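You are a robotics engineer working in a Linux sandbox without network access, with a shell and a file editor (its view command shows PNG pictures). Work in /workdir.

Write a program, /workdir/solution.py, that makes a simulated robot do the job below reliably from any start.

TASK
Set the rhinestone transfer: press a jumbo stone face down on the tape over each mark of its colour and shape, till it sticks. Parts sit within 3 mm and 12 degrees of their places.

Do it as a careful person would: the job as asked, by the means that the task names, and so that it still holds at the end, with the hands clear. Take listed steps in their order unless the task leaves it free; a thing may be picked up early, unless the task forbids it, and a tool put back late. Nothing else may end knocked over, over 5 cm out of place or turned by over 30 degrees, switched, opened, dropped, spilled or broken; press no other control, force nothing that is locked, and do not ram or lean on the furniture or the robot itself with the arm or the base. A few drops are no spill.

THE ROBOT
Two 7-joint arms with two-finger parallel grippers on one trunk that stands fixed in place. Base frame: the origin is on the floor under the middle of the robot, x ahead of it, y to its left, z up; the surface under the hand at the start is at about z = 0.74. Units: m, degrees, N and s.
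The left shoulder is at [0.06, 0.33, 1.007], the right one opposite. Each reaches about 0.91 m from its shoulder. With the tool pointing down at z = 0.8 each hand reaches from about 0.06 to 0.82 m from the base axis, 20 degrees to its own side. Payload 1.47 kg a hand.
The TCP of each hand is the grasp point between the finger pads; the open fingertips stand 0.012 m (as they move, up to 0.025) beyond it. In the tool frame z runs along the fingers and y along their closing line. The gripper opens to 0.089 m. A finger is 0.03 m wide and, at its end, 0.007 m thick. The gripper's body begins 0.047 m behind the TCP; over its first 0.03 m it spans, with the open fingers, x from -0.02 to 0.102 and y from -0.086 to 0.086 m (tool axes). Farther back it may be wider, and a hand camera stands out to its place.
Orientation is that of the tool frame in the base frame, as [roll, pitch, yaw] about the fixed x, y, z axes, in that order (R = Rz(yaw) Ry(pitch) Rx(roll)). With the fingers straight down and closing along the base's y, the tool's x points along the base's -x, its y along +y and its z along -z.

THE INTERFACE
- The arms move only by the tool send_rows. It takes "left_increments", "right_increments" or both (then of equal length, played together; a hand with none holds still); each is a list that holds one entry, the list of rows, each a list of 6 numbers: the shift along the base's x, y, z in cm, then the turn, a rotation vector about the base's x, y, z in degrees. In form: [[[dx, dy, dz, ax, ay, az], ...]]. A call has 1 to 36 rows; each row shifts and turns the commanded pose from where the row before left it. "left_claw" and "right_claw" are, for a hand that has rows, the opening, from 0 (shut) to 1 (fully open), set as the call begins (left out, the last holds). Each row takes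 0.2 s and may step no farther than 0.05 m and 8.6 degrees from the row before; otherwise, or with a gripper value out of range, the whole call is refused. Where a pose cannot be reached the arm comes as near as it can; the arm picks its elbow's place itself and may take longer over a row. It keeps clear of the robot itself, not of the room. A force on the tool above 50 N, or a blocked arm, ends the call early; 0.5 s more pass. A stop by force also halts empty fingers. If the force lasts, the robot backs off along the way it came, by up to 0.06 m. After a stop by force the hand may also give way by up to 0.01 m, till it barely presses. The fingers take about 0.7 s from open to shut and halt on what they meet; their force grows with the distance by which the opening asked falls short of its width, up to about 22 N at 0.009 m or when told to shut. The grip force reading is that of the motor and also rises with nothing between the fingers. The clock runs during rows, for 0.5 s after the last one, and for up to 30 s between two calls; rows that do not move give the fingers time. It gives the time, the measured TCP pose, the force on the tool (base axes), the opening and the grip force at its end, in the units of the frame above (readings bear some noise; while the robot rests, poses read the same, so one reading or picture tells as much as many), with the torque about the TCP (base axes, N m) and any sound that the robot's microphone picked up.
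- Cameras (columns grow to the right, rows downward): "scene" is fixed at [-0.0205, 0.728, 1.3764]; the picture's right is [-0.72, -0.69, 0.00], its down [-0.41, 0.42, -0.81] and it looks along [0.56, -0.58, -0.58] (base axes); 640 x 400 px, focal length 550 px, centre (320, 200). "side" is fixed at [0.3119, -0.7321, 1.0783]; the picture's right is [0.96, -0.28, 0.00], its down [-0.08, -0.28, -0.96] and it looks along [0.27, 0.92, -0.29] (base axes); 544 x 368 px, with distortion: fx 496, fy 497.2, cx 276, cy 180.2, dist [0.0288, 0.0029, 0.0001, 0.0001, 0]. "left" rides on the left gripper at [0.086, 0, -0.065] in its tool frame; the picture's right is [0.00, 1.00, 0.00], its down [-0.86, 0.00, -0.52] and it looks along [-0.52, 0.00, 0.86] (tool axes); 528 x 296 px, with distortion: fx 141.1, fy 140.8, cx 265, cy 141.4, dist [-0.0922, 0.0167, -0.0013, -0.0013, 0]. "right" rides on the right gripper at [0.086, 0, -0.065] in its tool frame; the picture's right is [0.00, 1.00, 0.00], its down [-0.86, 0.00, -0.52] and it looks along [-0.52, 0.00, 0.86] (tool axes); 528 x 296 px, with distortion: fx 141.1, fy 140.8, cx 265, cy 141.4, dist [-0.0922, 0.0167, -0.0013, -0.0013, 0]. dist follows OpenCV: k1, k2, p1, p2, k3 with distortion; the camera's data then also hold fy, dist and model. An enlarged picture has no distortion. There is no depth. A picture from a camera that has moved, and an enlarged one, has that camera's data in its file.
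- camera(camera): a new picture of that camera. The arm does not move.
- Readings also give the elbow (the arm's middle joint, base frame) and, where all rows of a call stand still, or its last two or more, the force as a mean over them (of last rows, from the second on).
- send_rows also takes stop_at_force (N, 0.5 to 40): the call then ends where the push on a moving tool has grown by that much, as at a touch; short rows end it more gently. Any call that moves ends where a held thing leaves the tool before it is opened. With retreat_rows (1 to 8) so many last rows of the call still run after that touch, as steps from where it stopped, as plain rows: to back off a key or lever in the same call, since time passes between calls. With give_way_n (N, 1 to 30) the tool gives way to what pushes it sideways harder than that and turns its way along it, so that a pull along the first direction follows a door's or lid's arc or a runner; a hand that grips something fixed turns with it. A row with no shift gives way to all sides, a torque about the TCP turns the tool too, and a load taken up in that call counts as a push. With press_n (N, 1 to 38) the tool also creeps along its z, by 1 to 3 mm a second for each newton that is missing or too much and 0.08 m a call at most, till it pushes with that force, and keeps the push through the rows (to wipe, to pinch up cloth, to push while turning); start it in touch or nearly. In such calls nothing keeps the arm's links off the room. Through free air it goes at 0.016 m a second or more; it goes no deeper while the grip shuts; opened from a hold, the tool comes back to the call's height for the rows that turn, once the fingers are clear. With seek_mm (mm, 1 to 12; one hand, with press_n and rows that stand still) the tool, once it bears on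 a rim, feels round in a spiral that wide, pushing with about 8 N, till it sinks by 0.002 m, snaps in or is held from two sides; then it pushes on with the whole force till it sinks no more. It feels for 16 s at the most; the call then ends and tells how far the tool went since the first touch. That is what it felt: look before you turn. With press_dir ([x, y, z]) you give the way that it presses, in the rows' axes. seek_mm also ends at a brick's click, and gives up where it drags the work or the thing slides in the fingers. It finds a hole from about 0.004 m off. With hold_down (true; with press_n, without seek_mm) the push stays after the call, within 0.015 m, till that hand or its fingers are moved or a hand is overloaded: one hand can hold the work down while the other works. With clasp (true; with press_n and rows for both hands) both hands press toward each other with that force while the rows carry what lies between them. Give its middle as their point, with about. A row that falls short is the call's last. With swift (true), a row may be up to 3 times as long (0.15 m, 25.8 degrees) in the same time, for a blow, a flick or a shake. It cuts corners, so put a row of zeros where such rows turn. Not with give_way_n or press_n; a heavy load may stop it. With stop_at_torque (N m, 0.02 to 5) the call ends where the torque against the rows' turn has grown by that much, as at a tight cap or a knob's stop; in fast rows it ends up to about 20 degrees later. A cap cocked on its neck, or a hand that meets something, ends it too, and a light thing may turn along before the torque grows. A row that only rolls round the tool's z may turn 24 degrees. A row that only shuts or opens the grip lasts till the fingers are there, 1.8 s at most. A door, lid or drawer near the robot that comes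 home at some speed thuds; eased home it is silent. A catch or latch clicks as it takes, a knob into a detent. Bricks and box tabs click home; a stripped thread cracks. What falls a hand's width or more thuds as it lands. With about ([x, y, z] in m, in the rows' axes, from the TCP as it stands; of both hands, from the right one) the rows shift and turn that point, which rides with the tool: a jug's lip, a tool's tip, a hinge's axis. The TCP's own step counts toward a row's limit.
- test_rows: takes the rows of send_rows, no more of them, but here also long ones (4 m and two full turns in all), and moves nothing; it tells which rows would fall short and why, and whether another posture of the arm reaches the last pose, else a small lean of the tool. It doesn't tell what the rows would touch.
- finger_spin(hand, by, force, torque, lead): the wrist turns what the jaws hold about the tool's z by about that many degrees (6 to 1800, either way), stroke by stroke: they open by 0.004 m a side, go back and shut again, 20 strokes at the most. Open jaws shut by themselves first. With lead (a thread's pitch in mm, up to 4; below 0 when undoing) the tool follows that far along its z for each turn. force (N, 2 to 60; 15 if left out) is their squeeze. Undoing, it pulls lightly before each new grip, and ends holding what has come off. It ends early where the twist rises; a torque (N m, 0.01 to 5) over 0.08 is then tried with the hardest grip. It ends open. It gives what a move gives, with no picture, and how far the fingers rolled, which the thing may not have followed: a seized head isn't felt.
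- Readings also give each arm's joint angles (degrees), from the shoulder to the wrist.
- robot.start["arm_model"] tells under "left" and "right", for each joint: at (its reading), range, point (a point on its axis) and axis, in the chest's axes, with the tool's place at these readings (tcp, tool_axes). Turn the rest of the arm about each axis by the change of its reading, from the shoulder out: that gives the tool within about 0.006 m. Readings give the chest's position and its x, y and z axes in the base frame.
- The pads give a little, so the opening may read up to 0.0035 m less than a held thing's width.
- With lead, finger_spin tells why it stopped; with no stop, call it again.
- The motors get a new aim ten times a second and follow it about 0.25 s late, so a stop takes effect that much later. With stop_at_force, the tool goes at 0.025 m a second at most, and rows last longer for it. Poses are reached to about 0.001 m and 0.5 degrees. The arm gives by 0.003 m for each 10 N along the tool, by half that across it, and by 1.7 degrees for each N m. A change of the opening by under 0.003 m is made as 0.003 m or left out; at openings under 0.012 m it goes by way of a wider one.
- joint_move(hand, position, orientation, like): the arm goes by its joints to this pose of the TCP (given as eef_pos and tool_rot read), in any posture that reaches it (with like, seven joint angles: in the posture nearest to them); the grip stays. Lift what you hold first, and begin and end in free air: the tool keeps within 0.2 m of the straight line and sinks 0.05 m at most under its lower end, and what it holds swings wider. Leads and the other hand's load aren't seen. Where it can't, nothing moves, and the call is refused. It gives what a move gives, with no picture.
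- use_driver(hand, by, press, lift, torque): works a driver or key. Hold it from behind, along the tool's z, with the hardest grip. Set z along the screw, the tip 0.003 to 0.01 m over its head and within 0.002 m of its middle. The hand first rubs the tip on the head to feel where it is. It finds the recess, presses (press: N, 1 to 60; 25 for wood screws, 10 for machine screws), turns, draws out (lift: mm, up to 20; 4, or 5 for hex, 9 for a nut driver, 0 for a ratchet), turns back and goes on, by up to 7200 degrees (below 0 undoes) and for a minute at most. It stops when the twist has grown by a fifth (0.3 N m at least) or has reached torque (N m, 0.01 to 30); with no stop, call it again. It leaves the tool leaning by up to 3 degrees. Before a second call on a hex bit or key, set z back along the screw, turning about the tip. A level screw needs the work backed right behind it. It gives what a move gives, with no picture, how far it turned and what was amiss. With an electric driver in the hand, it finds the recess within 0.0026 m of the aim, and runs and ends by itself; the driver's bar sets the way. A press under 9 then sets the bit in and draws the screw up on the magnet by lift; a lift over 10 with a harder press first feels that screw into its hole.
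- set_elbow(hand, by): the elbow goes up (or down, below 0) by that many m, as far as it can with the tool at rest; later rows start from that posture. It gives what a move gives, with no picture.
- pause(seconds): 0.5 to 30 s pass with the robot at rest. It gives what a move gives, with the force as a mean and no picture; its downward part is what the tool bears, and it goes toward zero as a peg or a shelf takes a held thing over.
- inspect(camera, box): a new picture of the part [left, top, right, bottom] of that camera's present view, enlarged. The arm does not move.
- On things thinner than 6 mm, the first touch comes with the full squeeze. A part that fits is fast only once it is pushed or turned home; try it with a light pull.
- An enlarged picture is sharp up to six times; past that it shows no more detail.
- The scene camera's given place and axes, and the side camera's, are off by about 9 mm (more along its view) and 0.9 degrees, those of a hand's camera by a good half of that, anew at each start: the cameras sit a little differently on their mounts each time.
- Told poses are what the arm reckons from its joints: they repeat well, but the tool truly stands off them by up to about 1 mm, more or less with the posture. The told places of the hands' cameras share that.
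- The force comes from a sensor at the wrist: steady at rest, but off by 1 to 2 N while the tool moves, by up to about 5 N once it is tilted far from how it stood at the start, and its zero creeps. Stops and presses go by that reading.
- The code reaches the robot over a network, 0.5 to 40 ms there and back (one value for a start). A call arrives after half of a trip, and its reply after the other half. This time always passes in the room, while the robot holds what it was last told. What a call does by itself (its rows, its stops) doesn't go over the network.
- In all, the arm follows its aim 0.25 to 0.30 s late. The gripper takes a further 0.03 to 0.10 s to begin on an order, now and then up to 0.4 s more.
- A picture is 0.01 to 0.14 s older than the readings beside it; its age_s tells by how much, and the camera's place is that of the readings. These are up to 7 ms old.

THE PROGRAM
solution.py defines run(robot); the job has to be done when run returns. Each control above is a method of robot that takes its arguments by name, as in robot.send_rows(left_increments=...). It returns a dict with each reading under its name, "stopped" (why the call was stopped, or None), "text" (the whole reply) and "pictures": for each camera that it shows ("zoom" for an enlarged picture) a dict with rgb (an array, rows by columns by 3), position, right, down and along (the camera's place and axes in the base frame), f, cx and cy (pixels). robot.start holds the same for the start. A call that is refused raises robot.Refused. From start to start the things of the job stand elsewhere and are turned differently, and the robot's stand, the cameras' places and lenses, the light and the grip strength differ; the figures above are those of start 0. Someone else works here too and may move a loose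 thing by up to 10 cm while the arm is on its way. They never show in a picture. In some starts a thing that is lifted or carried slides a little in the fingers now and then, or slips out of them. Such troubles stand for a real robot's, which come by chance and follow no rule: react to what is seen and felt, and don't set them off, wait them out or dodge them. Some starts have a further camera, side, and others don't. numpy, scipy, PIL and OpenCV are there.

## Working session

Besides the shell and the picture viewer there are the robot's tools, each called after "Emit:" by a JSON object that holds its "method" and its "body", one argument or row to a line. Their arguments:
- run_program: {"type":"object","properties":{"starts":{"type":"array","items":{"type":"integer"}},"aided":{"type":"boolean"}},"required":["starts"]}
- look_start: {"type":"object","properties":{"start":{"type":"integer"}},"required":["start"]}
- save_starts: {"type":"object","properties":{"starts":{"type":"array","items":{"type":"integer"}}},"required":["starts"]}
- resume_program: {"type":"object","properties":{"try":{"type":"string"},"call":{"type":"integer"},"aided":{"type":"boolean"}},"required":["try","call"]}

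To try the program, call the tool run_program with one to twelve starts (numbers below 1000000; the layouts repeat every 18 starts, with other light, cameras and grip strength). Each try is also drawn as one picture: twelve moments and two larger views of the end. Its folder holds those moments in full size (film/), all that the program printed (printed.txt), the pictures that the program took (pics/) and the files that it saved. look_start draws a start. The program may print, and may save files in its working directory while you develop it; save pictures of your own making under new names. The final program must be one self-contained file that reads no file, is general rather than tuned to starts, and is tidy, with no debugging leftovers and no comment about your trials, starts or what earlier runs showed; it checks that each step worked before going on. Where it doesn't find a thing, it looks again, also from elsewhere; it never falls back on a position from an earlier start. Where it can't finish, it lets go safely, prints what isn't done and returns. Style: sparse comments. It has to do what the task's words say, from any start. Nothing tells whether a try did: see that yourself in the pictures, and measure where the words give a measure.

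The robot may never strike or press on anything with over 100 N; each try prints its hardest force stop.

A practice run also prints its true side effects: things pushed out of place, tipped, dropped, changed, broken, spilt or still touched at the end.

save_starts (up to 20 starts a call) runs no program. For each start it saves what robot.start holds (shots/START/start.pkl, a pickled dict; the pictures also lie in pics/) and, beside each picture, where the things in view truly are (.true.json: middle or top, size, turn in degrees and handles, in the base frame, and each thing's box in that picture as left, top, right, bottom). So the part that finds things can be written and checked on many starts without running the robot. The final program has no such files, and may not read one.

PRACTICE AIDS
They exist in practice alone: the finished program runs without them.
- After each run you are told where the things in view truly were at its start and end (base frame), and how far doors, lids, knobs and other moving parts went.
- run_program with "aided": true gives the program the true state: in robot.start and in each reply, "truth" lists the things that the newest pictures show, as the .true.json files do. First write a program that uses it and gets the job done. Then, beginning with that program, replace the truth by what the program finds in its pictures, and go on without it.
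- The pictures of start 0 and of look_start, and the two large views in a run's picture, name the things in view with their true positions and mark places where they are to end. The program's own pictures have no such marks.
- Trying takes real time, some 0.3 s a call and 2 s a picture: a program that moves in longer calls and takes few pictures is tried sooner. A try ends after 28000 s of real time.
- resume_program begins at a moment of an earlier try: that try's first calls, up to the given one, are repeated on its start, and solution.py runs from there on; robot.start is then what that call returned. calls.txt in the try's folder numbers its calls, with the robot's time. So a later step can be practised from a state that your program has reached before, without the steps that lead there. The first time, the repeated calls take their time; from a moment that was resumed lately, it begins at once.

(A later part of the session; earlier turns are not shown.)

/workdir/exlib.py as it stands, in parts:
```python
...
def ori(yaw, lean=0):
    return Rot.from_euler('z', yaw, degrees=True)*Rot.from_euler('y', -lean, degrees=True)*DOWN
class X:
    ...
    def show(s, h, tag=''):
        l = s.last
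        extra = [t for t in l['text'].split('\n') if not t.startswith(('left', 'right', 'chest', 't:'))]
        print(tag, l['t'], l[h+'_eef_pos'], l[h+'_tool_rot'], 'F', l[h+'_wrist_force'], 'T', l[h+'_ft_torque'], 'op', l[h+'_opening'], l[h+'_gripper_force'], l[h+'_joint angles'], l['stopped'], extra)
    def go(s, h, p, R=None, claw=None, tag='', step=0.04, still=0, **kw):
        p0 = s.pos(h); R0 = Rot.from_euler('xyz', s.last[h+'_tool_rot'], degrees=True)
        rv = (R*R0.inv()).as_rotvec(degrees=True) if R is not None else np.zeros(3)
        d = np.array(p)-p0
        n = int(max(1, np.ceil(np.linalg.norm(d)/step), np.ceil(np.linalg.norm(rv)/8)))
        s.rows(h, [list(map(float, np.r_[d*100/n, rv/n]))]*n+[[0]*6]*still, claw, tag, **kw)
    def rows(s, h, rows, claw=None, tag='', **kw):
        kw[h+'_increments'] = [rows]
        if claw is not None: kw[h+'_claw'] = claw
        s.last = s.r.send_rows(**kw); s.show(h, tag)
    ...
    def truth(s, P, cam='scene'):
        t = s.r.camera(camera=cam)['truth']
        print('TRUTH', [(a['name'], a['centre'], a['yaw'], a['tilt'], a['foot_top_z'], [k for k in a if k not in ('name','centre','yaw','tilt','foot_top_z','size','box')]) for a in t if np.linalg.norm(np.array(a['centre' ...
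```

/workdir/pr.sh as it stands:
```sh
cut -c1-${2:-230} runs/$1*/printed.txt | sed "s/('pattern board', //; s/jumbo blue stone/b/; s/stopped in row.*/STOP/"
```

Emit:
{"method": "resume_program", "body": {
  "try": "runs/004_start0",
  "call": 34,
  "aided": true
}}

```text
start 0: the program crashed; ended at 45 s after 6 calls; force stops 0; side effects: tr blue is still touched; picture: runs/006_start0/film.png
truly, at the start (base frame, m): pattern board middle [0.565, 0.085, 0.746], turned -90.0 degrees; jumbo orange stone middle [0.422, 0.043, 0.744], turned 66.0 degrees; jumbo orange stone middle [0.765, -0.195, 0.744], turned 132.0 degrees; jumbo orange stone middle [0.635, -0.086, 0.744], turned 88.0 degrees; jumbo orange stone middle [0.72, -0.077, 0.744], turned -96.0 degrees; jumbo orange stone middle [0.348, -0.196, 0.744], turned 41.0 degrees; jumbo orange stone middle [0.412, -0.084, 0.744], turned 87.0 degrees; jumbo orange stone middle [0.715, -0.157, 0.744], turned 136.0 degrees; jumbo orange stone middle [0.443, -0.176, 0.744], turned 71.0 degrees; jumbo blue stone middle [0.609, 0.391, 0.744], turned 7.0 degrees; jumbo blue stone middle [0.317, 0.233, 0.744], turned 140.0 degrees; jumbo blue stone middle [0.394, 0.163, 0.744], turned 104.0 degrees; jumbo blue stone middle [0.438, 0.342, 0.744], turned -88.0 degrees; jumbo blue stone middle [0.48, 0.488, 0.744], turned -2.0 degrees; jumbo blue stone middle [0.372, 0.301, 0.744], turned -106.0 degrees; jumbo blue stone middle [0.565, 0.289, 0.748], turned -15.0 degrees
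truly, at the end (base frame, m): pattern board middle [0.565, 0.085, 0.746], turned -90.0 degrees; jumbo orange stone middle [0.422, 0.043, 0.744], turned 66.0 degrees; jumbo orange stone middle [0.765, -0.195, 0.744], turned 132.0 degrees; jumbo orange stone middle [0.635, -0.086, 0.744], turned 88.0 degrees; jumbo orange stone middle [0.72, -0.077, 0.744], turned -96.0 degrees; jumbo orange stone middle [0.348, -0.196, 0.744], turned 41.0 degrees; jumbo orange stone middle [0.412, -0.084, 0.744], turned 87.0 degrees; jumbo orange stone middle [0.715, -0.157, 0.744], turned 136.0 degrees; jumbo orange stone middle [0.443, -0.176, 0.744], turned 71.0 degrees; jumbo blue stone middle [0.609, 0.391, 0.744], turned 7.0 degrees; jumbo blue stone middle [0.317, 0.233, 0.744], turned 140.0 degrees; jumbo blue stone middle [0.528, 0.102, 0.756], turned 104.0 degrees; jumbo blue stone middle [0.438, 0.342, 0.744], turned -88.0 degrees; jumbo blue stone middle [0.48, 0.488, 0.744], turned -2.0 degrees; jumbo blue stone middle [0.372, 0.301, 0.744], turned -106.0 degrees; jumbo blue stone middle [0.565, 0.289, 0.748], turned -15.0 degrees
 36.8 [0.5283, 0.1018, 0.7799] [179.9, 0.4, -159.7] F [-0.3, 0.2, 2.5] T [0.01, 0.02, 0.0] op 0.02 21.7 [59.9, 30.8, -35.5, 115.8, 26.3, 41.2, -151.7] None []
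open 38.2 [0.5284, 0.102, 0.779] [179.9, 0.4, -159.7] F [-0.1, 0.1, -0.2] T [-0.01, -0.01, 0.0] op 0.0255 0.1 [59.8, 30.9, -35.5, 115.8, 26.4, 41.1, -151.8] None []
up 39.0 [0.528, 0.1017, 0.7918] [-179.8, -0.1, -160.3] F [-0.1, 0.1, -0.3] T [-0.02, 0.0, 0.0] op 0.0255 0.1 [59.9, 29.2, -35.9, 115.6, 25.2, 42.8, -151.7] None []
shut 40.3 [0.528, 0.1017, 0.7918] [-179.8, -0.1, -160.3] F [-0.2, 0.1, -0.1] T [-0.01, -0.03, 0.0] op 0.0 18.0 [59.9, 29.2, -35.9, 115.6, 25.2, 42.8, -151.7] None []
touch 42.7 [0.5288, 0.102, 0.7853] [-179.8, -0.1, -160.3] F [0.3, 0.1, 0.5] T [-0.02, 0.03, 0.01] op 0.0 17.7 [59.3, 30.0, -35.2, 115.5, 25.7, 42.1, -152.1] stopped in row 9 (left hand): the force on the tool changed by as much as was asked; the commanded pose now lies on the row's line, as far along as the tool got ["stopped in row 9 (left hand): the force on the tool changed by as much as was asked; the commanded pose now lies on the row's line, as far along as the tool got"]
press8 45.3 [0.5288, 0.1019, 0.7852] [-179.7, 0.0, -160.2] F [-2.1, 1.7, 9.9] T [0.03, 0.1, 0.0] op 0.0 16.0 [59.2, 29.9, -35.1, 115.6, 25.8, 41.8, -152.1] None []
TRUTH [('pattern board', [0.565, 0.085, 0.746], -90.0, 0, [0.74, 0.752], []), ('jumbo blue stone', [0.528, 0.102, 0.756], 104.0, 0, [0.752, 0.761], [])]
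Traceback (most recent call last):
  File "solution.py", line 45, in run
    x.zoom('side', [*M, 0.76], 0.03)
    ~~~~~~^^^^^^^^^^^^^^^^^^^^^^^^^^
  File "solution.py", line 25, in zoom
    c = s.r.start['pictures'][cam] if cam in ('scene', 'side') else s.r.camera(camera=cam)['pictures'][cam]
        ~~~~~~~~~~~~~~~~~~~~~^^^^^
KeyError: 'side'
```

```bash
cd /workdir; sh pr.sh 006 260 | sed 's/T \[[^]]*\] //'
```

```text
 36.8 [0.5283, 0.1018, 0.7799] [179.9, 0.4, -159.7] F [-0.3, 0.2, 2.5] op 0.02 21.7 [59.9, 30.8, -35.5, 115.8, 26.3, 41.2, -151.7] None []
open 38.2 [0.5284, 0.102, 0.779] [179.9, 0.4, -159.7] F [-0.1, 0.1, -0.2] op 0.0255 0.1 [59.8, 30.9, -35.5, 115.8, 26.4, 41.1, -151.8] None []
up 39.0 [0.528, 0.1017, 0.7918] [-179.8, -0.1, -160.3] F [-0.1, 0.1, -0.3] op 0.0255 0.1 [59.9, 29.2, -35.9, 115.6, 25.2, 42.8, -151.7] None []
shut 40.3 [0.528, 0.1017, 0.7918] [-179.8, -0.1, -160.3] F [-0.2, 0.1, -0.1] op 0.0 18.0 [59.9, 29.2, -35.9, 115.6, 25.2, 42.8, -151.7] None []
touch 42.7 [0.5288, 0.102, 0.7853] [-179.8, -0.1, -160.3] F [0.3, 0.1, 0.5] op 0.0 17.7 [59.3, 30.0, -35.2, 115.5, 25.7, 42.1, -152.1] STOP
press8 45.3 [0.5288, 0.1019, 0.7852] [-179.7, 0.0, -160.2] F [-2.1, 1.7, 9.9] op 0.0 16.0 [59.2, 29.9, -35.1, 115.6, 25.8, 41.8, -152.1] None []
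TRUTH [[0.565, 0.085, 0.746], -90.0, 0, [0.74, 0.752], []), ('b', [0.528, 0.102, 0.756], 104.0, 0, [0.752, 0.761], [])]
Traceback (most recent call last):
  File "solution.py", line 45, in run
    x.zoom('side', [*M, 0.76], 0.03)
    ~~~~~~^^^^^^^^^^^^^^^^^^^^^^^^^^
  File "solution.py", line 25, in zoom
    c = s.r.start['pictures'][cam] if cam in ('scene', 'side') else s.r.camera(camera=cam)['pictures'][cam]
        ~~~~~~~~~~~~~~~~~~~~~^^^^^
KeyError: 'side'
```

```bash
cd /workdir; sed -i "s/c = s.r.start\['pictures'\]\[cam\] if cam in ('scene', 'side') else s.r.camera/c = s.r.camera/" exlib.py solution.py; grep -n "c = s.r" solution.py
```

```text
25:        c = s.r.camera(camera=cam)['pictures'][cam]
```

Emit:
{"method": "resume_program", "body": {
  "try": "runs/004_start0",
  "call": 34,
  "aided": true
}}

```text
start 0: the program ran to its end; ended at 94 s after 59 calls; force stops 0; side effects: tr blue is still touched; picture: runs/007_start0/film.png
truly, at the start (base frame, m): pattern board middle [0.565, 0.085, 0.746], turned -90.0 degrees; jumbo orange stone middle [0.422, 0.043, 0.744], turned 66.0 degrees; jumbo orange stone middle [0.765, -0.195, 0.744], turned 132.0 degrees; jumbo orange stone middle [0.635, -0.086, 0.744], turned 88.0 degrees; jumbo orange stone middle [0.72, -0.077, 0.744], turned -96.0 degrees; jumbo orange stone middle [0.348, -0.196, 0.744], turned 41.0 degrees; jumbo orange stone middle [0.412, -0.084, 0.744], turned 87.0 degrees; jumbo orange stone middle [0.715, -0.157, 0.744], turned 136.0 degrees; jumbo orange stone middle [0.443, -0.176, 0.744], turned 71.0 degrees; jumbo blue stone middle [0.609, 0.391, 0.744], turned 7.0 degrees; jumbo blue stone middle [0.317, 0.233, 0.744], turned 140.0 degrees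; jumbo blue stone middle [0.394, 0.163, 0.744], turned 104.0 degrees; jumbo blue stone middle [0.438, 0.342, 0.744], turned -88.0 degrees; jumbo blue stone middle [0.48, 0.488, 0.744], turned -2.0 degrees; jumbo blue stone middle [0.372, 0.301, 0.744], turned -106.0 degrees; jumbo blue stone middle [0.565, 0.289, 0.748], turned -15.0 degrees
truly, at the end (base frame, m): pattern board middle [0.565, 0.085, 0.746], turned -90.0 degrees; jumbo orange stone middle [0.422, 0.043, 0.744], turned 66.0 degrees; jumbo orange stone middle [0.765, -0.195, 0.744], turned 132.0 degrees; jumbo orange stone middle [0.635, -0.086, 0.744], turned 88.0 degrees; jumbo orange stone middle [0.72, -0.077, 0.744], turned -96.0 degrees; jumbo orange stone middle [0.348, -0.196, 0.744], turned 41.0 degrees; jumbo orange stone middle [0.412, -0.084, 0.744], turned 87.0 degrees; jumbo orange stone middle [0.715, -0.157, 0.744], turned 136.0 degrees; jumbo orange stone middle [0.443, -0.176, 0.744], turned 71.0 degrees; jumbo blue stone middle [0.609, 0.391, 0.744], turned 7.0 degrees; jumbo blue stone middle [0.317, 0.233, 0.744], turned 140.0 degrees; jumbo blue stone middle [0.529, 0.101, 0.759], turned 104.0 degrees; jumbo blue stone middle [0.438, 0.342, 0.744], turned -88.0 degrees; jumbo blue stone middle [0.48, 0.488, 0.744], turned -2.0 degrees; jumbo blue stone middle [0.372, 0.301, 0.744], turned -106.0 degrees; jumbo blue stone middle [0.565, 0.289, 0.748], turned -15.0 degrees
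.7] F [-0.1, 0.1, 0.2] T [-0.01, -0.01, 0.0] op 0.02 21.8 [55.6, 29.6, -31.3, 115.2, 23.2, 41.6, -149.9] stopped in row 4 (left hand): the force on the tool changed by as much as was asked; the commanded pose now lies on the row's line, as far along as the tool got ["stopped in row 4 (left hand): the force on the tool changed by as much as was asked; the commanded pose now lies on the row's line, as far along as the tool got"]
TRUTH [('pattern board', [0.565, 0.085, 0.746], -90.0, 0, [0.74, 0.752], []), ('jumbo blue stone', [0.529, 0.101, 0.757], 104.0, 0, [0.753, 0.762], [])]
more 87.4 [0.529, 0.1013, 0.7816] [-180.0, -0.5, -159.7] F [0.0, 0.2, 0.0] T [-0.03, 0.01, 0.0] op 0.02 22.3 [55.6, 29.6, -31.3, 115.2, 23.2, 41.6, -149.9] None []
TRUTH [('pattern board', [0.565, 0.085, 0.746], -90.0, 0, [0.74, 0.752], []), ('jumbo blue stone', [0.529, 0.101, 0.757], 104.0, 0, [0.752, 0.761], [])]
more 88.8 [0.529, 0.1013, 0.7816] [-180.0, -0.5, -159.7] F [-0.1, 0.2, 0.1] T [-0.02, -0.01, 0.01] op 0.02 21.7 [55.6, 29.6, -31.3, 115.2, 23.2, 41.6, -149.9] None []
TRUTH [('pattern board', [0.565, 0.085, 0.746], -90.0, 0, [0.74, 0.752], []), ('jumbo blue stone', [0.529, 0.101, 0.757], 104.0, 0, [0.752, 0.761], [])]
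more 90.2 [0.5292, 0.1016, 0.7824] [-180.0, -0.5, -159.7] F [0.0, 0.1, 0.2] T [-0.02, 0.0, 0.0] op 0.02 21.9 [55.6, 29.5, -31.3, 115.2, 23.1, 41.7, -149.8] None []
TRUTH [('pattern board', [0.565, 0.085, 0.746], -90.0, 0, [0.74, 0.752], []), ('jumbo blue stone', [0.529, 0.101, 0.758], 104.0, 0, [0.753, 0.762], [])]
more 91.6 [0.5292, 0.1017, 0.7824] [-180.0, -0.5, -159.7] F [-0.1, 0.1, 0.1] T [-0.01, -0.01, 0.0] op 0.02 21.9 [55.6, 29.5, -31.3, 115.2, 23.1, 41.7, -149.8] None []
TRUTH [('pattern board', [0.565, 0.085, 0.746], -90.0, 0, [0.74, 0.752], []), ('jumbo blue stone', [0.529, 0.101, 0.758], 104.0, 0, [0.753, 0.762], [])]
more 92.9 [0.529, 0.1018, 0.7837] [-180.0, -0.5, -159.7] F [-0.1, 0.1, 0.0] T [-0.01, -0.01, -0.01] op 0.02 22.4 [55.6, 29.3, -31.4, 115.2, 23.0, 41.8, -149.7] None []
TRUTH [('pattern board', [0.565, 0.085, 0.746], -90.0, 0, [0.74, 0.752], []), ('jumbo blue stone', [0.529, 0.101, 0.759], 104.0, 0, [0.754, 0.763], [])]
more 94.3 [0.529, 0.1018, 0.7837] [-180.0, -0.5, -159.7] F [-0.1, 0.1, 0.1] T [-0.01, -0.01, -0.01] op 0.02 21.6 [55.6, 29.3, -31.4, 115.2, 23.0, 41.8, -149.7] None []
TRUTH [('pattern board', [0.565, 0.085, 0.746], -90.0, 0, [0.74, 0.752], []), ('jumbo blue stone', [0.529, 0.101, 0.759], 104.0, 0, [0.754, 0.763], [])]
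```

```bash
cd /workdir; sh pr.sh 007 260 | sed -E 's/T \[[^]]*\] //; s/(op [0-9.]+ [0-9.]+) \[[^]]*\]/\1/'
```

```text
 36.8 [0.5283, 0.1018, 0.7799] [179.9, 0.4, -159.7] F [-0.3, 0.2, 2.5] op 0.02 21.7 None []
open 38.2 [0.5284, 0.102, 0.779] [179.9, 0.4, -159.7] F [-0.1, 0.1, -0.2] op 0.0255 0.1 None []
up 39.0 [0.528, 0.1017, 0.7918] [-179.8, -0.1, -160.3] F [-0.1, 0.1, -0.3] op 0.0255 0.1 None []
shut 40.3 [0.528, 0.1017, 0.7918] [-179.8, -0.1, -160.3] F [-0.2, 0.1, -0.1] op 0.0 18.0 None []
touch 42.7 [0.5288, 0.102, 0.7853] [-179.8, -0.1, -160.3] F [0.3, 0.1, 0.5] op 0.0 17.7 STOP
press8 45.3 [0.5288, 0.1019, 0.7852] [-179.7, 0.0, -160.2] F [-2.1, 1.7, 9.9] op 0.0 16.0 None []
TRUTH [[0.565, 0.085, 0.746], -90.0, 0, [0.74, 0.752], []), ('b', [0.528, 0.102, 0.756], 104.0, 0, [0.752, 0.761], [])]
up 46.1 [0.5272, 0.1011, 0.7901] [-180.0, -0.2, -159.8] F [0.1, 0.0, 0.2] op 0.0 17.6 None []
up 47.3 [0.5285, 0.1025, 0.7948] [-180.0, -0.2, -160.3] F [0.0, -0.1, -0.2] op 0.028 0.0 None []
TRUTH [[0.565, 0.085, 0.746], -90.0, 0, [0.74, 0.752], []), ('b', [0.528, 0.102, 0.756], 104.0, 0, [0.752, 0.761], [])]
down 48.3 [0.528, 0.1019, 0.7809] [179.7, 0.3, -159.8] F [-0.2, 0.1, -0.1] op 0.028 0.0 None []
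grip 49.6 [0.528, 0.1019, 0.781] [179.7, 0.3, -159.8] F [-0.1, 0.1, 0.2] op 0.02 21.6 None []
pull 51.8 [0.5282, 0.1018, 0.7851] [179.8, 0.3, -159.8] F [-0.1, -0.1, -0.3] op 0.02 22.0 None []
TRUTH [[0.565, 0.085, 0.746], -90.0, 0, [0.74, 0.752], []), ('b', [0.528, 0.102, 0.761], 104.0, 0, [0.756, 0.765], [])]
set 54.2 [0.5282, 0.1016, 0.781] [179.7, 0.3, -159.8] F [0.0, 0.0, -0.3] op 0.02 21.4 STOP
open 55.6 [0.5282, 0.1016, 0.781] [179.8, 0.3, -159.8] F [-0.2, -0.1, -0.2] op 0.0255 0.0 None []
up 56.3 [0.5277, 0.1019, 0.7919] [180.0, -0.1, -159.8] F [-0.2, -0.2, -0.2] op 0.0255 0.1 None []
shut 57.7 [0.5277, 0.1019, 0.7919] [180.0, -0.1, -159.8] F [-0.2, -0.1, -0.1] op 0.0 17.6 None []
touch 59.9 [0.528, 0.1014, 0.7854] [180.0, -0.1, -159.8] F [-0.2, -0.1, 0.2] op 0.0 16.0 STOP
press14 62.4 [0.5287, 0.1015, 0.7853] [-179.9, -0.1, -159.8] F [-5.4, 1.7, 13.8] op 0.0 15.7 None []
TRUTH [[0.565, 0.085, 0.746], -90.0, 0, [0.74, 0.752], []), ('b', [0.529, 0.102, 0.756], 104.0, 0, [0.752, 0.761], [])]
up 63.2 [0.5276, 0.1025, 0.7872] [-180.0, -0.1, -160.3] F [0.0, 0.0, -0.2] op 0.0 18.4 None []
up 64.4 [0.5283, 0.1012, 0.7957] [180.0, 0.1, -160.1] F [-0.3, -0.1, -0.2] op 0.028 0.1 None []
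TRUTH [[0.565, 0.085, 0.746], -90.0, 0, [0.74, 0.752], []), ('b', [0.529, 0.102, 0.757], 104.0, 0, [0.752, 0.761], [])]
down 65.4 [0.5283, 0.1024, 0.7801] [180.0, 0.1, -160.0] F [-0.2, 0.1, 0.1] op 0.028 0.0 None []
grip 66.8 [0.5284, 0.102, 0.7803] [-180.0, 0.1, -160.1] F [-0.2, 0.0, 0.1] op 0.02 21.7 None []
pull 68.9 [0.5276, 0.1018, 0.7845] [-180.0, 0.1, -160.1] F [-0.1, -0.1, -0.1] op 0.02 21.3 None []
TRUTH [[0.565, 0.085, 0.746], -90.0, 0, [0.74, 0.752], []), ('b', [0.528, 0.102, 0.761], 104.0, 0, [0.756, 0.765], [])]
set 71.5 [0.5282, 0.1019, 0.7804] [-180.0, 0.1, -160.1] F [-0.1, 0.0, 0.0] op 0.02 22.0 STOP
open 72.8 [0.5282, 0.1019, 0.7804] [-180.0, 0.1, -160.1] F [-0.2, -0.1, -0.1] op 0.0255 0.0 None []
up 73.6 [0.5278, 0.1019, 0.7924] [-180.0, 0.1, -160.1] F [0.0, 0.0, -0.2] op 0.0255 0.0 None []
shut 75.2 [0.5279, 0.1019, 0.7925] [180.0, 0.1, -159.6] F [-0.2, 0.0, -0.2] op 0.0 17.7 None []
touch 77.7 [0.5283, 0.1017, 0.7852] [180.0, 0.1, -159.6] F [-0.3, 0.1, 0.4] op 0.0 15.4 STOP
press20 80.3 [0.5299, 0.1011, 0.7847] [-179.7, 0.2, -159.5] F [-5.4, 2.8, 20.3] op 0.0 16.4 None []
TRUTH [[0.565, 0.085, 0.746], -90.0, 0, [0.74, 0.752], []), ('b', [0.529, 0.101, 0.756], 104.0, 0, [0.751, 0.761], [])]
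up 81.1 [0.5271, 0.1027, 0.7853] [179.8, 0.0, -160.2] F [0.7, -0.8, 1.7] op 0.0 17.8 None []
up 82.3 [0.5271, 0.102, 0.7937] [179.8, 0.0, -160.2] F [0.0, 0.1, -0.1] op 0.028 0.0 None []
TRUTH [[0.565, 0.085, 0.746], -90.0, 0, [0.74, 0.752], []), ('b', [0.529, 0.101, 0.756], 104.0, 0, [0.752, 0.761], [])]
down 83.3 [0.5292, 0.1016, 0.7812] [-180.0, -0.5, -159.7] F [0.0, 0.0, 0.0] op 0.028 0.1 None []
grip 84.6 [0.5292, 0.1016, 0.7814] [-180.0, -0.5, -159.7] F [-0.2, -0.1, 0.8] op 0.02 21.8 None []
pull 86.0 [0.529, 0.1013, 0.7817] [-180.0, -0.5, -159.7] F [-0.1, 0.1, 0.2] op 0.02 21.8 STOP
TRUTH [[0.565, 0.085, 0.746], -90.0, 0, [0.74, 0.752], []), ('b', [0.529, 0.101, 0.757], 104.0, 0, [0.753, 0.762], [])]
more 87.4 [0.529, 0.1013, 0.7816] [-180.0, -0.5, -159.7] F [0.0, 0.2, 0.0] op 0.02 22.3 None []
TRUTH [[0.565, 0.085, 0.746], -90.0, 0, [0.74, 0.752], []), ('b', [0.529, 0.101, 0.757], 104.0, 0, [0.752, 0.761], [])]
more 88.8 [0.529, 0.1013, 0.7816] [-180.0, -0.5, -159.7] F [-0.1, 0.2, 0.1] op 0.02 21.7 None []
TRUTH [[0.565, 0.085, 0.746], -90.0, 0, [0.74, 0.752], []), ('b', [0.529, 0.101, 0.757], 104.0, 0, [0.752, 0.761], [])]
more 90.2 [0.5292, 0.1016, 0.7824] [-180.0, -0.5, -159.7] F [0.0, 0.1, 0.2] op 0.02 21.9 None []
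TRUTH [[0.565, 0.085, 0.746], -90.0, 0, [0.74, 0.752], []), ('b', [0.529, 0.101, 0.758], 104.0, 0, [0.753, 0.762], [])]
more 91.6 [0.5292, 0.1017, 0.7824] [-180.0, -0.5, -159.7] F [-0.1, 0.1, 0.1] op 0.02 21.9 None []
TRUTH [[0.565, 0.085, 0.746], -90.0, 0, [0.74, 0.752], []), ('b', [0.529, 0.101, 0.758], 104.0, 0, [0.753, 0.762], [])]
more 92.9 [0.529, 0.1018, 0.7837] [-180.0, -0.5, -159.7] F [-0.1, 0.1, 0.0] op 0.02 22.4 None []
TRUTH [[0.565, 0.085, 0.746], -90.0, 0, [0.74, 0.752], []), ('b', [0.529, 0.101, 0.759], 104.0, 0, [0.754, 0.763], [])]
more 94.3 [0.529, 0.1018, 0.7837] [-180.0, -0.5, -159.7] F [-0.1, 0.1, 0.1] op 0.02 21.6 None []
TRUTH [[0.565, 0.085, 0.746], -90.0, 0, [0.74, 0.752], []), ('b', [0.529, 0.101, 0.759], 104.0, 0, [0.754, 0.763], [])]
```

```bash
cd /workdir; grep -n ' 8[0-6]\.' runs/007_start0/calls.txt; cat exlib.py > solution.py; cat >> solution.py <<'E'
def run(robot):
    x = X(robot); h = 'left'
    M = np.array([0.5285, 0.1015]); R = ori(20)
    x.show(h)
    for F in (None, 30):
        if F:
            x.rows(h, [[0,0,-0.05,0,0,0]]*14, tag='set', stop_at_force=1.5)
            x.rows(h, [[0]*6]*3, 0.026/0.0887, tag='open')
            x.go(h, [*M, 0.792], R, tag='up')
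            x.rows(h, [[0]*6]*3, 0.0, tag='shut')
            x.rows(h, [[0,0,-0.1,0,0,0]]*12, tag='touch', stop_at_force=2)
            x.rows(h, [[0]*6]*14, tag=f'press{F}', press_n=F)
            x.rows(h, [[0,0,1.1,0,0,0]]*2, tag='up')
            x.go(h, [*M, 0.795], R, 0.028/0.0887, tag='up', still=2)
            x.truth(M)
            x.go(h, [*M, 0.7805], R, tag='down', still=1)
            x.rows(h, [[0]*6]*3, 0.0, tag='grip')
        for k in range(14):
            x.rows(h, [[0,0,0.03,0,0,0]]+[[0]*6]*3, tag='more')
        x.truth(M)
E
```

```text
71:71 80.3 s send_rows
72:72 80.3 s camera
73:73 80.3 s camera
74:74 80.3 s inspect
75:75 81.1 s send_rows
76:76 82.3 s send_rows
77:77 82.3 s camera
78:78 83.3 s send_rows
79:79 84.6 s send_rows
80:80 86.0 s send_rows
81:81 86.0 s camera
```

Emit:
{"method": "resume_program", "body": {
  "try": "runs/007_start0",
  "call": 79,
  "aided": true
}}

```text
start 0: the program ran to its end; ended at 139 s after 41 calls; force stops 0; side effects: tr blue is still touched; picture: runs/008_start0/film.png
truly, at the start (base frame, m): pattern board middle [0.565, 0.085, 0.746], turned -90.0 degrees; jumbo orange stone middle [0.422, 0.043, 0.744], turned 66.0 degrees; jumbo orange stone middle [0.765, -0.195, 0.744], turned 132.0 degrees; jumbo orange stone middle [0.635, -0.086, 0.744], turned 88.0 degrees; jumbo orange stone middle [0.72, -0.077, 0.744], turned -96.0 degrees; jumbo orange stone middle [0.348, -0.196, 0.744], turned 41.0 degrees; jumbo orange stone middle [0.412, -0.084, 0.744], turned 87.0 degrees; jumbo orange stone middle [0.715, -0.157, 0.744], turned 136.0 degrees; jumbo orange stone middle [0.443, -0.176, 0.744], turned 71.0 degrees; jumbo blue stone middle [0.609, 0.391, 0.744],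 turned 7.0 degrees; jumbo blue stone middle [0.317, 0.233, 0.744], turned 140.0 degrees; jumbo blue stone middle [0.394, 0.163, 0.744], turned 104.0 degrees; jumbo blue stone middle [0.438, 0.342, 0.744], turned -88.0 degrees; jumbo blue stone middle [0.48, 0.488, 0.744], turned -2.0 degrees; jumbo blue stone middle [0.372, 0.301, 0.744], turned -106.0 degrees; jumbo blue stone middle [0.565, 0.289, 0.748], turned -15.0 degrees
truly, at the end (base frame, m): pattern board middle [0.564, 0.086, 0.746], turned -90.0 degrees; jumbo orange stone middle [0.422, 0.043, 0.744], turned 66.0 degrees; jumbo orange stone middle [0.765, -0.195, 0.744], turned 132.0 degrees; jumbo orange stone middle [0.635, -0.086, 0.744], turned 88.0 degrees; jumbo orange stone middle [0.72, -0.077, 0.744], turned -96.0 degrees; jumbo orange stone middle [0.348, -0.196, 0.744], turned 41.0 degrees; jumbo orange stone middle [0.412, -0.084, 0.744], turned 87.0 degrees; jumbo orange stone middle [0.715, -0.157, 0.744], turned 136.0 degrees; jumbo orange stone middle [0.443, -0.176, 0.744], turned 71.0 degrees; jumbo blue stone middle [0.609, 0.391, 0.744], turned 7.0 degrees; jumbo blue stone middle [0.317, 0.233, 0.744], turned 140.0 degrees; jumbo blue stone middle [0.53, 0.102, 0.76], turned 104.0 degrees; jumbo blue stone middle [0.438, 0.342, 0.744], turned -88.0 degrees; jumbo blue stone middle [0.48, 0.488, 0.744], turned -2.0 degrees; jumbo blue stone middle [0.372, 0.301, 0.744], turned -106.0 degrees; jumbo blue stone middle [0.565, 0.289, 0.748], turned -15.0 degrees
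ne []
more 121.3 [0.5291, 0.1013, 0.7802] [-179.8, 0.2, -160.2] F [-0.1, -0.4, 0.1] T [0.05, -0.02, 0.0] op 0.02 21.8 [54.3, 29.0, -29.5, 116.0, 21.7, 40.1, -149.2] None []
more 122.7 [0.5292, 0.1013, 0.7802] [-179.8, 0.2, -160.2] F [-0.3, -0.2, 0.1] T [0.04, -0.04, 0.0] op 0.02 21.8 [54.2, 29.0, -29.5, 116.0, 21.7, 40.1, -149.3] None []
more 124.1 [0.529, 0.1013, 0.7815] [-179.8, 0.2, -160.2] F [-0.3, -0.2, -0.1] T [0.03, -0.04, 0.0] op 0.02 22.3 [54.3, 28.9, -29.6, 116.0, 21.6, 40.2, -149.2] None []
more 125.4 [0.529, 0.1013, 0.7815] [-179.8, 0.2, -160.2] F [-0.1, -0.1, -0.3] T [0.01, 0.0, -0.01] op 0.02 22.0 [54.3, 28.9, -29.6, 116.0, 21.6, 40.2, -149.2] None []
more 126.8 [0.529, 0.1013, 0.7815] [-179.8, 0.2, -160.2] F [-0.1, 0.0, -0.1] T [0.0, 0.0, 0.0] op 0.02 22.0 [54.3, 28.9, -29.6, 116.0, 21.6, 40.2, -149.2] None []
more 128.2 [0.529, 0.1013, 0.7815] [-179.8, 0.2, -160.2] F [-0.2, 0.0, -0.3] T [0.0, -0.03, -0.01] op 0.02 21.9 [54.3, 28.9, -29.6, 116.0, 21.6, 40.2, -149.2] None []
more 129.5 [0.5292, 0.1013, 0.7822] [-179.8, 0.2, -160.2] F [-0.3, -0.1, -0.2] T [0.01, -0.04, -0.01] op 0.02 22.0 [54.3, 28.7, -29.6, 115.9, 21.5, 40.3, -149.1] None []
more 130.9 [0.5292, 0.1013, 0.7822] [-179.8, 0.2, -160.2] F [-0.2, -0.2, -0.2] T [0.02, -0.03, -0.01] op 0.02 21.9 [54.3, 28.7, -29.6, 116.0, 21.5, 40.3, -149.1] None []
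more 132.2 [0.5292, 0.1013, 0.7822] [-179.8, 0.2, -160.2] F [-0.3, -0.2, -0.2] T [0.03, -0.04, 0.0] op 0.02 21.5 [54.3, 28.7, -29.6, 116.0, 21.5, 40.3, -149.1] None []
more 133.6 [0.5293, 0.1012, 0.7833] [-179.8, 0.2, -160.2] F [-0.4, -0.2, -0.1] T [0.03, -0.04, 0.0] op 0.02 22.1 [54.3, 28.6, -29.7, 115.9, 21.4, 40.4, -149.0] None []
more 135.0 [0.5293, 0.1012, 0.7833] [-179.8, 0.2, -160.2] F [-0.4, -0.1, -0.1] T [0.03, -0.06, 0.0] op 0.02 22.3 [54.3, 28.6, -29.7, 115.9, 21.4, 40.4, -149.0] None []
more 136.3 [0.5293, 0.1012, 0.7832] [-179.8, 0.2, -160.2] F [-0.5, -0.2, -0.1] T [0.03, -0.06, 0.0] op 0.02 21.7 [54.3, 28.6, -29.7, 115.9, 21.4, 40.4, -149.0] None []
more 137.7 [0.529, 0.1014, 0.7841] [-179.8, 0.2, -160.2] F [-0.5, 0.0, -0.1] T [0.0, -0.07, 0.0] op 0.02 21.9 [54.4, 28.5, -29.7, 115.9, 21.3, 40.5, -149.0] None []
more 139.1 [0.529, 0.1014, 0.7841] [-179.8, 0.2, -160.2] F [-0.5, -0.2, 0.0] T [0.03, -0.07, -0.01] op 0.02 21.8 [54.4, 28.5, -29.7, 115.9, 21.3, 40.5, -149.0] None []
TRUTH [('pattern board', [0.564, 0.086, 0.746], -90.0, 0, [0.74, 0.752], []), ('jumbo blue stone', [0.53, 0.102, 0.76], 104.0, 0, [0.756, 0.765], [])]
```

```bash
cd /workdir; sh pr.sh 008 260 | sed -E 's/T \[[^]]*\] //; s/(op [0-9.]+ [0-9.]+) \[[^]]*\]/\1/'
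```

```text
 84.6 [0.5291, 0.1016, 0.7811] [-180.0, -0.5, -159.7] F [-0.2, -0.1, 0.8] op 0.02 21.7 None []
more 86.0 [0.5291, 0.1016, 0.7811] [-180.0, -0.5, -159.7] F [-0.1, 0.0, 0.9] op 0.02 21.9 None []
more 87.3 [0.529, 0.1017, 0.7811] [179.9, -0.5, -159.7] F [-0.3, 0.1, 0.9] op 0.02 21.9 None []
more 88.7 [0.5288, 0.1017, 0.7811] [179.9, -0.5, -159.7] F [-0.7, 0.2, 0.6] op 0.02 22.1 None []
more 90.1 [0.5289, 0.1019, 0.7822] [-180.0, -0.5, -159.7] F [-0.1, 0.2, 0.1] op 0.02 21.4 None []
more 91.4 [0.5289, 0.1019, 0.7822] [-180.0, -0.5, -159.7] F [-0.2, 0.1, -0.1] op 0.02 22.3 None []
more 92.8 [0.5289, 0.1018, 0.7822] [-180.0, -0.5, -159.7] F [0.0, 0.1, 0.0] op 0.02 21.5 None []
more 94.2 [0.5289, 0.1019, 0.7822] [-180.0, -0.5, -159.7] F [0.1, 0.2, 0.0] op 0.02 21.5 None []
more 95.5 [0.5288, 0.1019, 0.7834] [-180.0, -0.5, -159.7] F [-0.1, 0.1, 0.0] op 0.02 21.8 None []
more 96.9 [0.5288, 0.1019, 0.7834] [-180.0, -0.5, -159.7] F [-0.1, 0.2, 0.1] op 0.02 22.3 None []
more 98.3 [0.5288, 0.1019, 0.7834] [-180.0, -0.5, -159.7] F [-0.1, 0.3, 0.0] op 0.02 21.4 None []
more 99.6 [0.5287, 0.1017, 0.7839] [-180.0, -0.5, -159.7] F [-0.2, 0.0, -0.1] op 0.02 22.3 None []
more 101.0 [0.5287, 0.1017, 0.7839] [-180.0, -0.5, -159.7] F [0.0, 0.1, -0.1] op 0.02 21.8 None []
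more 102.3 [0.5287, 0.1017, 0.7839] [-180.0, -0.5, -159.7] F [-0.2, 0.1, -0.1] op 0.02 21.7 None []
more 103.7 [0.5289, 0.1019, 0.7849] [-180.0, -0.5, -159.7] F [-0.3, 0.1, -0.2] op 0.02 21.5 None []
TRUTH [[0.564, 0.085, 0.746], -90.0, 0, [0.74, 0.752], []), ('b', [0.529, 0.102, 0.76], 104.0, 0, [0.756, 0.765], [])]
set 106.2 [0.529, 0.1016, 0.7813] [-180.0, -0.5, -159.7] F [-0.2, 0.3, 0.2] op 0.02 21.9 STOP
open 107.5 [0.529, 0.1016, 0.7813] [-180.0, -0.5, -159.7] F [-0.1, 0.2, 0.0] op 0.0255 0.0 None []
up 108.3 [0.5284, 0.1019, 0.7918] [-179.8, 0.2, -160.3] F [0.2, -0.1, 0.1] op 0.0255 0.0 None []
shut 109.9 [0.5279, 0.1021, 0.7916] [-179.8, 0.2, -160.2] F [-0.1, -0.1, -0.1] op 0.0 18.2 None []
touch 112.1 [0.5281, 0.1019, 0.7854] [-179.8, 0.2, -160.2] F [-0.1, -0.1, 0.5] op 0.0 18.4 STOP
press30 115.5 [0.53, 0.1007, 0.7842] [-179.5, 0.2, -160.1] F [-11.5, 4.4, 30.0] op 0.0 16.1 None []
up 116.5 [0.5276, 0.1012, 0.7908] [-179.8, 0.2, -160.2] F [-0.2, 0.0, -0.1] op 0.0 18.0 None []
up 117.6 [0.5286, 0.102, 0.796] [179.7, 0.0, -159.7] F [-0.1, 0.1, 0.0] op 0.028 0.0 None []
TRUTH [[0.565, 0.085, 0.746], -90.0, 0, [0.74, 0.752], []), ('b', [0.53, 0.101, 0.756], 104.0, 0, [0.752, 0.761], [])]
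down 118.6 [0.5291, 0.1013, 0.7798] [-179.8, 0.2, -160.2] F [-0.1, -0.1, 0.0] op 0.028 0.2 None []
grip 120.0 [0.5292, 0.1013, 0.7802] [-179.8, 0.2, -160.2] F [0.1, -0.2, 0.8] op 0.02 21.7 None []
more 121.3 [0.5291, 0.1013, 0.7802] [-179.8, 0.2, -160.2] F [-0.1, -0.4, 0.1] op 0.02 21.8 None []
more 122.7 [0.5292, 0.1013, 0.7802] [-179.8, 0.2, -160.2] F [-0.3, -0.2, 0.1] op 0.02 21.8 None []
more 124.1 [0.529, 0.1013, 0.7815] [-179.8, 0.2, -160.2] F [-0.3, -0.2, -0.1] op 0.02 22.3 None []
more 125.4 [0.529, 0.1013, 0.7815] [-179.8, 0.2, -160.2] F [-0.1, -0.1, -0.3] op 0.02 22.0 None []
more 126.8 [0.529, 0.1013, 0.7815] [-179.8, 0.2, -160.2] F [-0.1, 0.0, -0.1] op 0.02 22.0 None []
more 128.2 [0.529, 0.1013, 0.7815] [-179.8, 0.2, -160.2] F [-0.2, 0.0, -0.3] op 0.02 21.9 None []
more 129.5 [0.5292, 0.1013, 0.7822] [-179.8, 0.2, -160.2] F [-0.3, -0.1, -0.2] op 0.02 22.0 None []
more 130.9 [0.5292, 0.1013, 0.7822] [-179.8, 0.2, -160.2] F [-0.2, -0.2, -0.2] op 0.02 21.9 None []
more 132.2 [0.5292, 0.1013, 0.7822] [-179.8, 0.2, -160.2] F [-0.3, -0.2, -0.2] op 0.02 21.5 None []
more 133.6 [0.5293, 0.1012, 0.7833] [-179.8, 0.2, -160.2] F [-0.4, -0.2, -0.1] op 0.02 22.1 None []
more 135.0 [0.5293, 0.1012, 0.7833] [-179.8, 0.2, -160.2] F [-0.4, -0.1, -0.1] op 0.02 22.3 None []
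more 136.3 [0.5293, 0.1012, 0.7832] [-179.8, 0.2, -160.2] F [-0.5, -0.2, -0.1] op 0.02 21.7 None []
more 137.7 [0.529, 0.1014, 0.7841] [-179.8, 0.2, -160.2] F [-0.5, 0.0, -0.1] op 0.02 21.9 None []
more 139.1 [0.529, 0.1014, 0.7841] [-179.8, 0.2, -160.2] F [-0.5, -0.2, 0.0] op 0.02 21.8 None []
TRUTH [[0.564, 0.086, 0.746], -90.0, 0, [0.74, 0.752], []), ('b', [0.53, 0.102, 0.76], 104.0, 0, [0.756, 0.765], [])]
```

```bash
cd /workdir; cat exlib.py > solution.py; cat >> solution.py <<'E'
def run(robot):
    x = X(robot); h = 'left'
    M = np.array([0.5282, 0.1017]); R = ori(20)
    x.show(h)
    def pulls():
        for f in (0.5, 0.5, 0.8, 1.2, 2, 3, 5):
            x.rows(h, [[0,0,0.02,0,0,0]]*15, tag=f'pull{f}', stop_at_force=f)
            if not x.last['stopped']: break
        x.truth(M)
    pulls()
    for F in (0, 3, 6, 12, 22):
        x.go(h, [*M, 0.783], R, still=2)
        x.rows(h, [[0,0,-0.03,0,0,0]]*14, tag='set', stop_at_force=0.7)
        if F:
            x.rows(h, [[0]*6]*3, 0.026/0.0887, tag='open')
            x.go(h, [*M, 0.792], R, tag='up')
            x.rows(h, [[0]*6]*3, 0.0, tag='shut')
            x.rows(h, [[0,0,-0.1,0,0,0]]*12, tag='touch', stop_at_force=1)
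            x.rows(h, [[0]*6]*30, tag=f'PRESS{F}', press_n=F)
            x.rows(h, [[0,0,0.5+F*0.03,0,0,0]]*2, tag='up')
            x.go(h, [*M, 0.795], R, 0.028/0.0887, tag='up', still=2)
            x.truth(M)
            x.go(h, [*M, 0.7805], R, tag='down', still=1)
            x.rows(h, [[0]*6]*3, 0.0, tag='grip')
        pulls()
E
```

```text
(no output)
```

Emit:
{"method": "resume_program", "body": {
  "try": "runs/004_start0",
  "call": 28,
  "aided": true
}}

```text
start 0: the program ran to its end; ended at 149 s after 71 calls; force stops 0; side effects: tr blue is still touched; picture: runs/009_start0/film.png
truly, at the start (base frame, m): pattern board middle [0.565, 0.085, 0.746], turned -90.0 degrees; jumbo orange stone middle [0.422, 0.043, 0.744], turned 66.0 degrees; jumbo orange stone middle [0.765, -0.195, 0.744], turned 132.0 degrees; jumbo orange stone middle [0.635, -0.086, 0.744], turned 88.0 degrees; jumbo orange stone middle [0.72, -0.077, 0.744], turned -96.0 degrees; jumbo orange stone middle [0.348, -0.196, 0.744], turned 41.0 degrees; jumbo orange stone middle [0.412, -0.084, 0.744], turned 87.0 degrees; jumbo orange stone middle [0.715, -0.157, 0.744], turned 136.0 degrees; jumbo orange stone middle [0.443, -0.176, 0.744], turned 71.0 degrees; jumbo blue stone middle [0.609, 0.391, 0.744], turned 7.0 degrees; jumbo blue stone middle [0.317, 0.233, 0.744], turned 140.0 degrees; jumbo blue stone middle [0.394, 0.163, 0.744], turned 104.0 degrees; jumbo blue stone middle [0.438, 0.342, 0.744], turned -88.0 degrees; jumbo blue stone middle [0.48, 0.488, 0.744], turned -2.0 degrees; jumbo blue stone middle [0.372, 0.301, 0.744], turned -106.0 degrees; jumbo blue stone middle [0.565, 0.289, 0.748], turned -15.0 degrees
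truly, at the end (base frame, m): pattern board middle [0.564, 0.086, 0.746], turned -90.0 degrees; jumbo orange stone middle [0.422, 0.043, 0.744], turned 66.0 degrees; jumbo orange stone middle [0.765, -0.195, 0.744], turned 132.0 degrees; jumbo orange stone middle [0.635, -0.086, 0.744], turned 88.0 degrees; jumbo orange stone middle [0.72, -0.077, 0.744], turned -96.0 degrees; jumbo orange stone middle [0.348, -0.196, 0.744], turned 41.0 degrees; jumbo orange stone middle [0.412, -0.084, 0.744], turned 87.0 degrees; jumbo orange stone middle [0.715, -0.157, 0.744], turned 136.0 degrees; jumbo orange stone middle [0.443, -0.176, 0.744], turned 71.0 degrees; jumbo blue stone middle [0.609, 0.391, 0.744], turned 7.0 degrees; jumbo blue stone middle [0.317, 0.233, 0.744], turned 140.0 degrees; jumbo blue stone middle [0.529, 0.102, 0.76], turned 103.0 degrees; jumbo blue stone middle [0.438, 0.342, 0.744], turned -88.0 degrees; jumbo blue stone middle [0.48, 0.488, 0.744], turned -2.0 degrees; jumbo blue stone middle [0.372, 0.301, 0.744], turned -106.0 degrees; jumbo blue stone middle [0.565, 0.289, 0.748], turned -15.0 degrees
0, -31.7, 115.7, 21.9, 42.1, -148.9] None []
shut 131.2 [0.5287, 0.1022, 0.7919] [-179.9, -0.2, -159.6] F [-0.2, 0.1, -0.1] T [-0.01, -0.02, 0.0] op 0.0 18.1 [55.9, 28.0, -31.7, 115.7, 21.9, 42.1, -148.9] None []
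touch 133.5 [0.5291, 0.102, 0.7856] [-179.9, -0.2, -159.6] F [-0.1, -0.2, 0.2] T [0.04, -0.04, 0.0] op 0.0 18.0 [55.4, 28.8, -31.0, 115.6, 22.4, 41.4, -149.2] stopped in row 9 (left hand): the force on the tool changed by as much as was asked; the commanded pose now lies on the row's line, as far along as the tool got ["stopped in row 9 (left hand): the force on the tool changed by as much as was asked; the commanded pose now lies on the row's line, as far along as the tool got"]
PRESS22 140.1 [0.5311, 0.1007, 0.7849] [-179.4, 0.0, -159.6] F [-5.0, 2.1, 21.3] T [0.08, 0.11, 0.0] op 0.0 15.9 [54.7, 29.0, -30.4, 115.4, 22.6, 40.9, -149.4] None []
up 141.1 [0.5284, 0.1023, 0.7955] [-179.9, -0.2, -159.6] F [-0.2, 0.1, 0.0] T [-0.01, -0.03, 0.0] op 0.0 18.0 [55.1, 27.3, -30.9, 115.7, 20.7, 42.4, -148.1] None []
up 142.2 [0.5277, 0.1016, 0.7956] [179.9, 0.3, -160.1] F [-0.3, -0.2, -0.3] T [0.02, -0.04, -0.01] op 0.028 0.1 [55.6, 27.1, -31.0, 116.0, 20.1, 42.0, -147.9] None []
TRUTH [('pattern board', [0.565, 0.085, 0.746], -90.0, 0, [0.74, 0.752], []), ('jumbo blue stone', [0.53, 0.101, 0.756], 103.0, 0, [0.752, 0.761], [])]
down 143.2 [0.5284, 0.1018, 0.7798] [-179.9, -0.2, -160.1] F [-0.4, 0.0, 0.0] T [-0.01, -0.04, 0.0] op 0.028 0.1 [53.9, 29.0, -29.3, 115.8, 21.8, 40.5, -149.3] None []
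grip 144.6 [0.5284, 0.1017, 0.7802] [-179.9, -0.2, -160.1] F [-0.8, 0.7, 0.4] T [0.02, -0.05, 0.01] op 0.02 22.3 [54.0, 29.0, -29.4, 115.8, 21.7, 40.6, -149.2] None []
pull0.5 145.8 [0.5283, 0.1017, 0.7802] [-179.9, -0.2, -160.1] F [-1.1, 1.2, 0.3] T [0.0, -0.03, 0.01] op 0.02 22.0 [54.0, 29.0, -29.4, 115.8, 21.7, 40.6, -149.2] stopped in row 4 (left hand): the force on the tool changed by as much as was asked; the commanded pose now lies on the row's line, as far along as the tool got ["stopped in row 4 (left hand): the force on the tool changed by as much as was asked; the commanded pose now lies on the row's line, as far along as the tool got"]
pull0.5 149.4 [0.5282, 0.1018, 0.7833] [-179.9, -0.2, -160.1] F [-0.3, 0.1, -0.2] T [-0.03, -0.03, -0.01] op 0.02 22.1 [54.1, 28.6, -29.5, 115.8, 21.5, 40.8, -149.0] None []
TRUTH [('pattern board', [0.564, 0.086, 0.746], -90.0, 0, [0.74, 0.752], []), ('jumbo blue stone', [0.529, 0.102, 0.76], 103.0, 0, [0.755, 0.764], [])]
```

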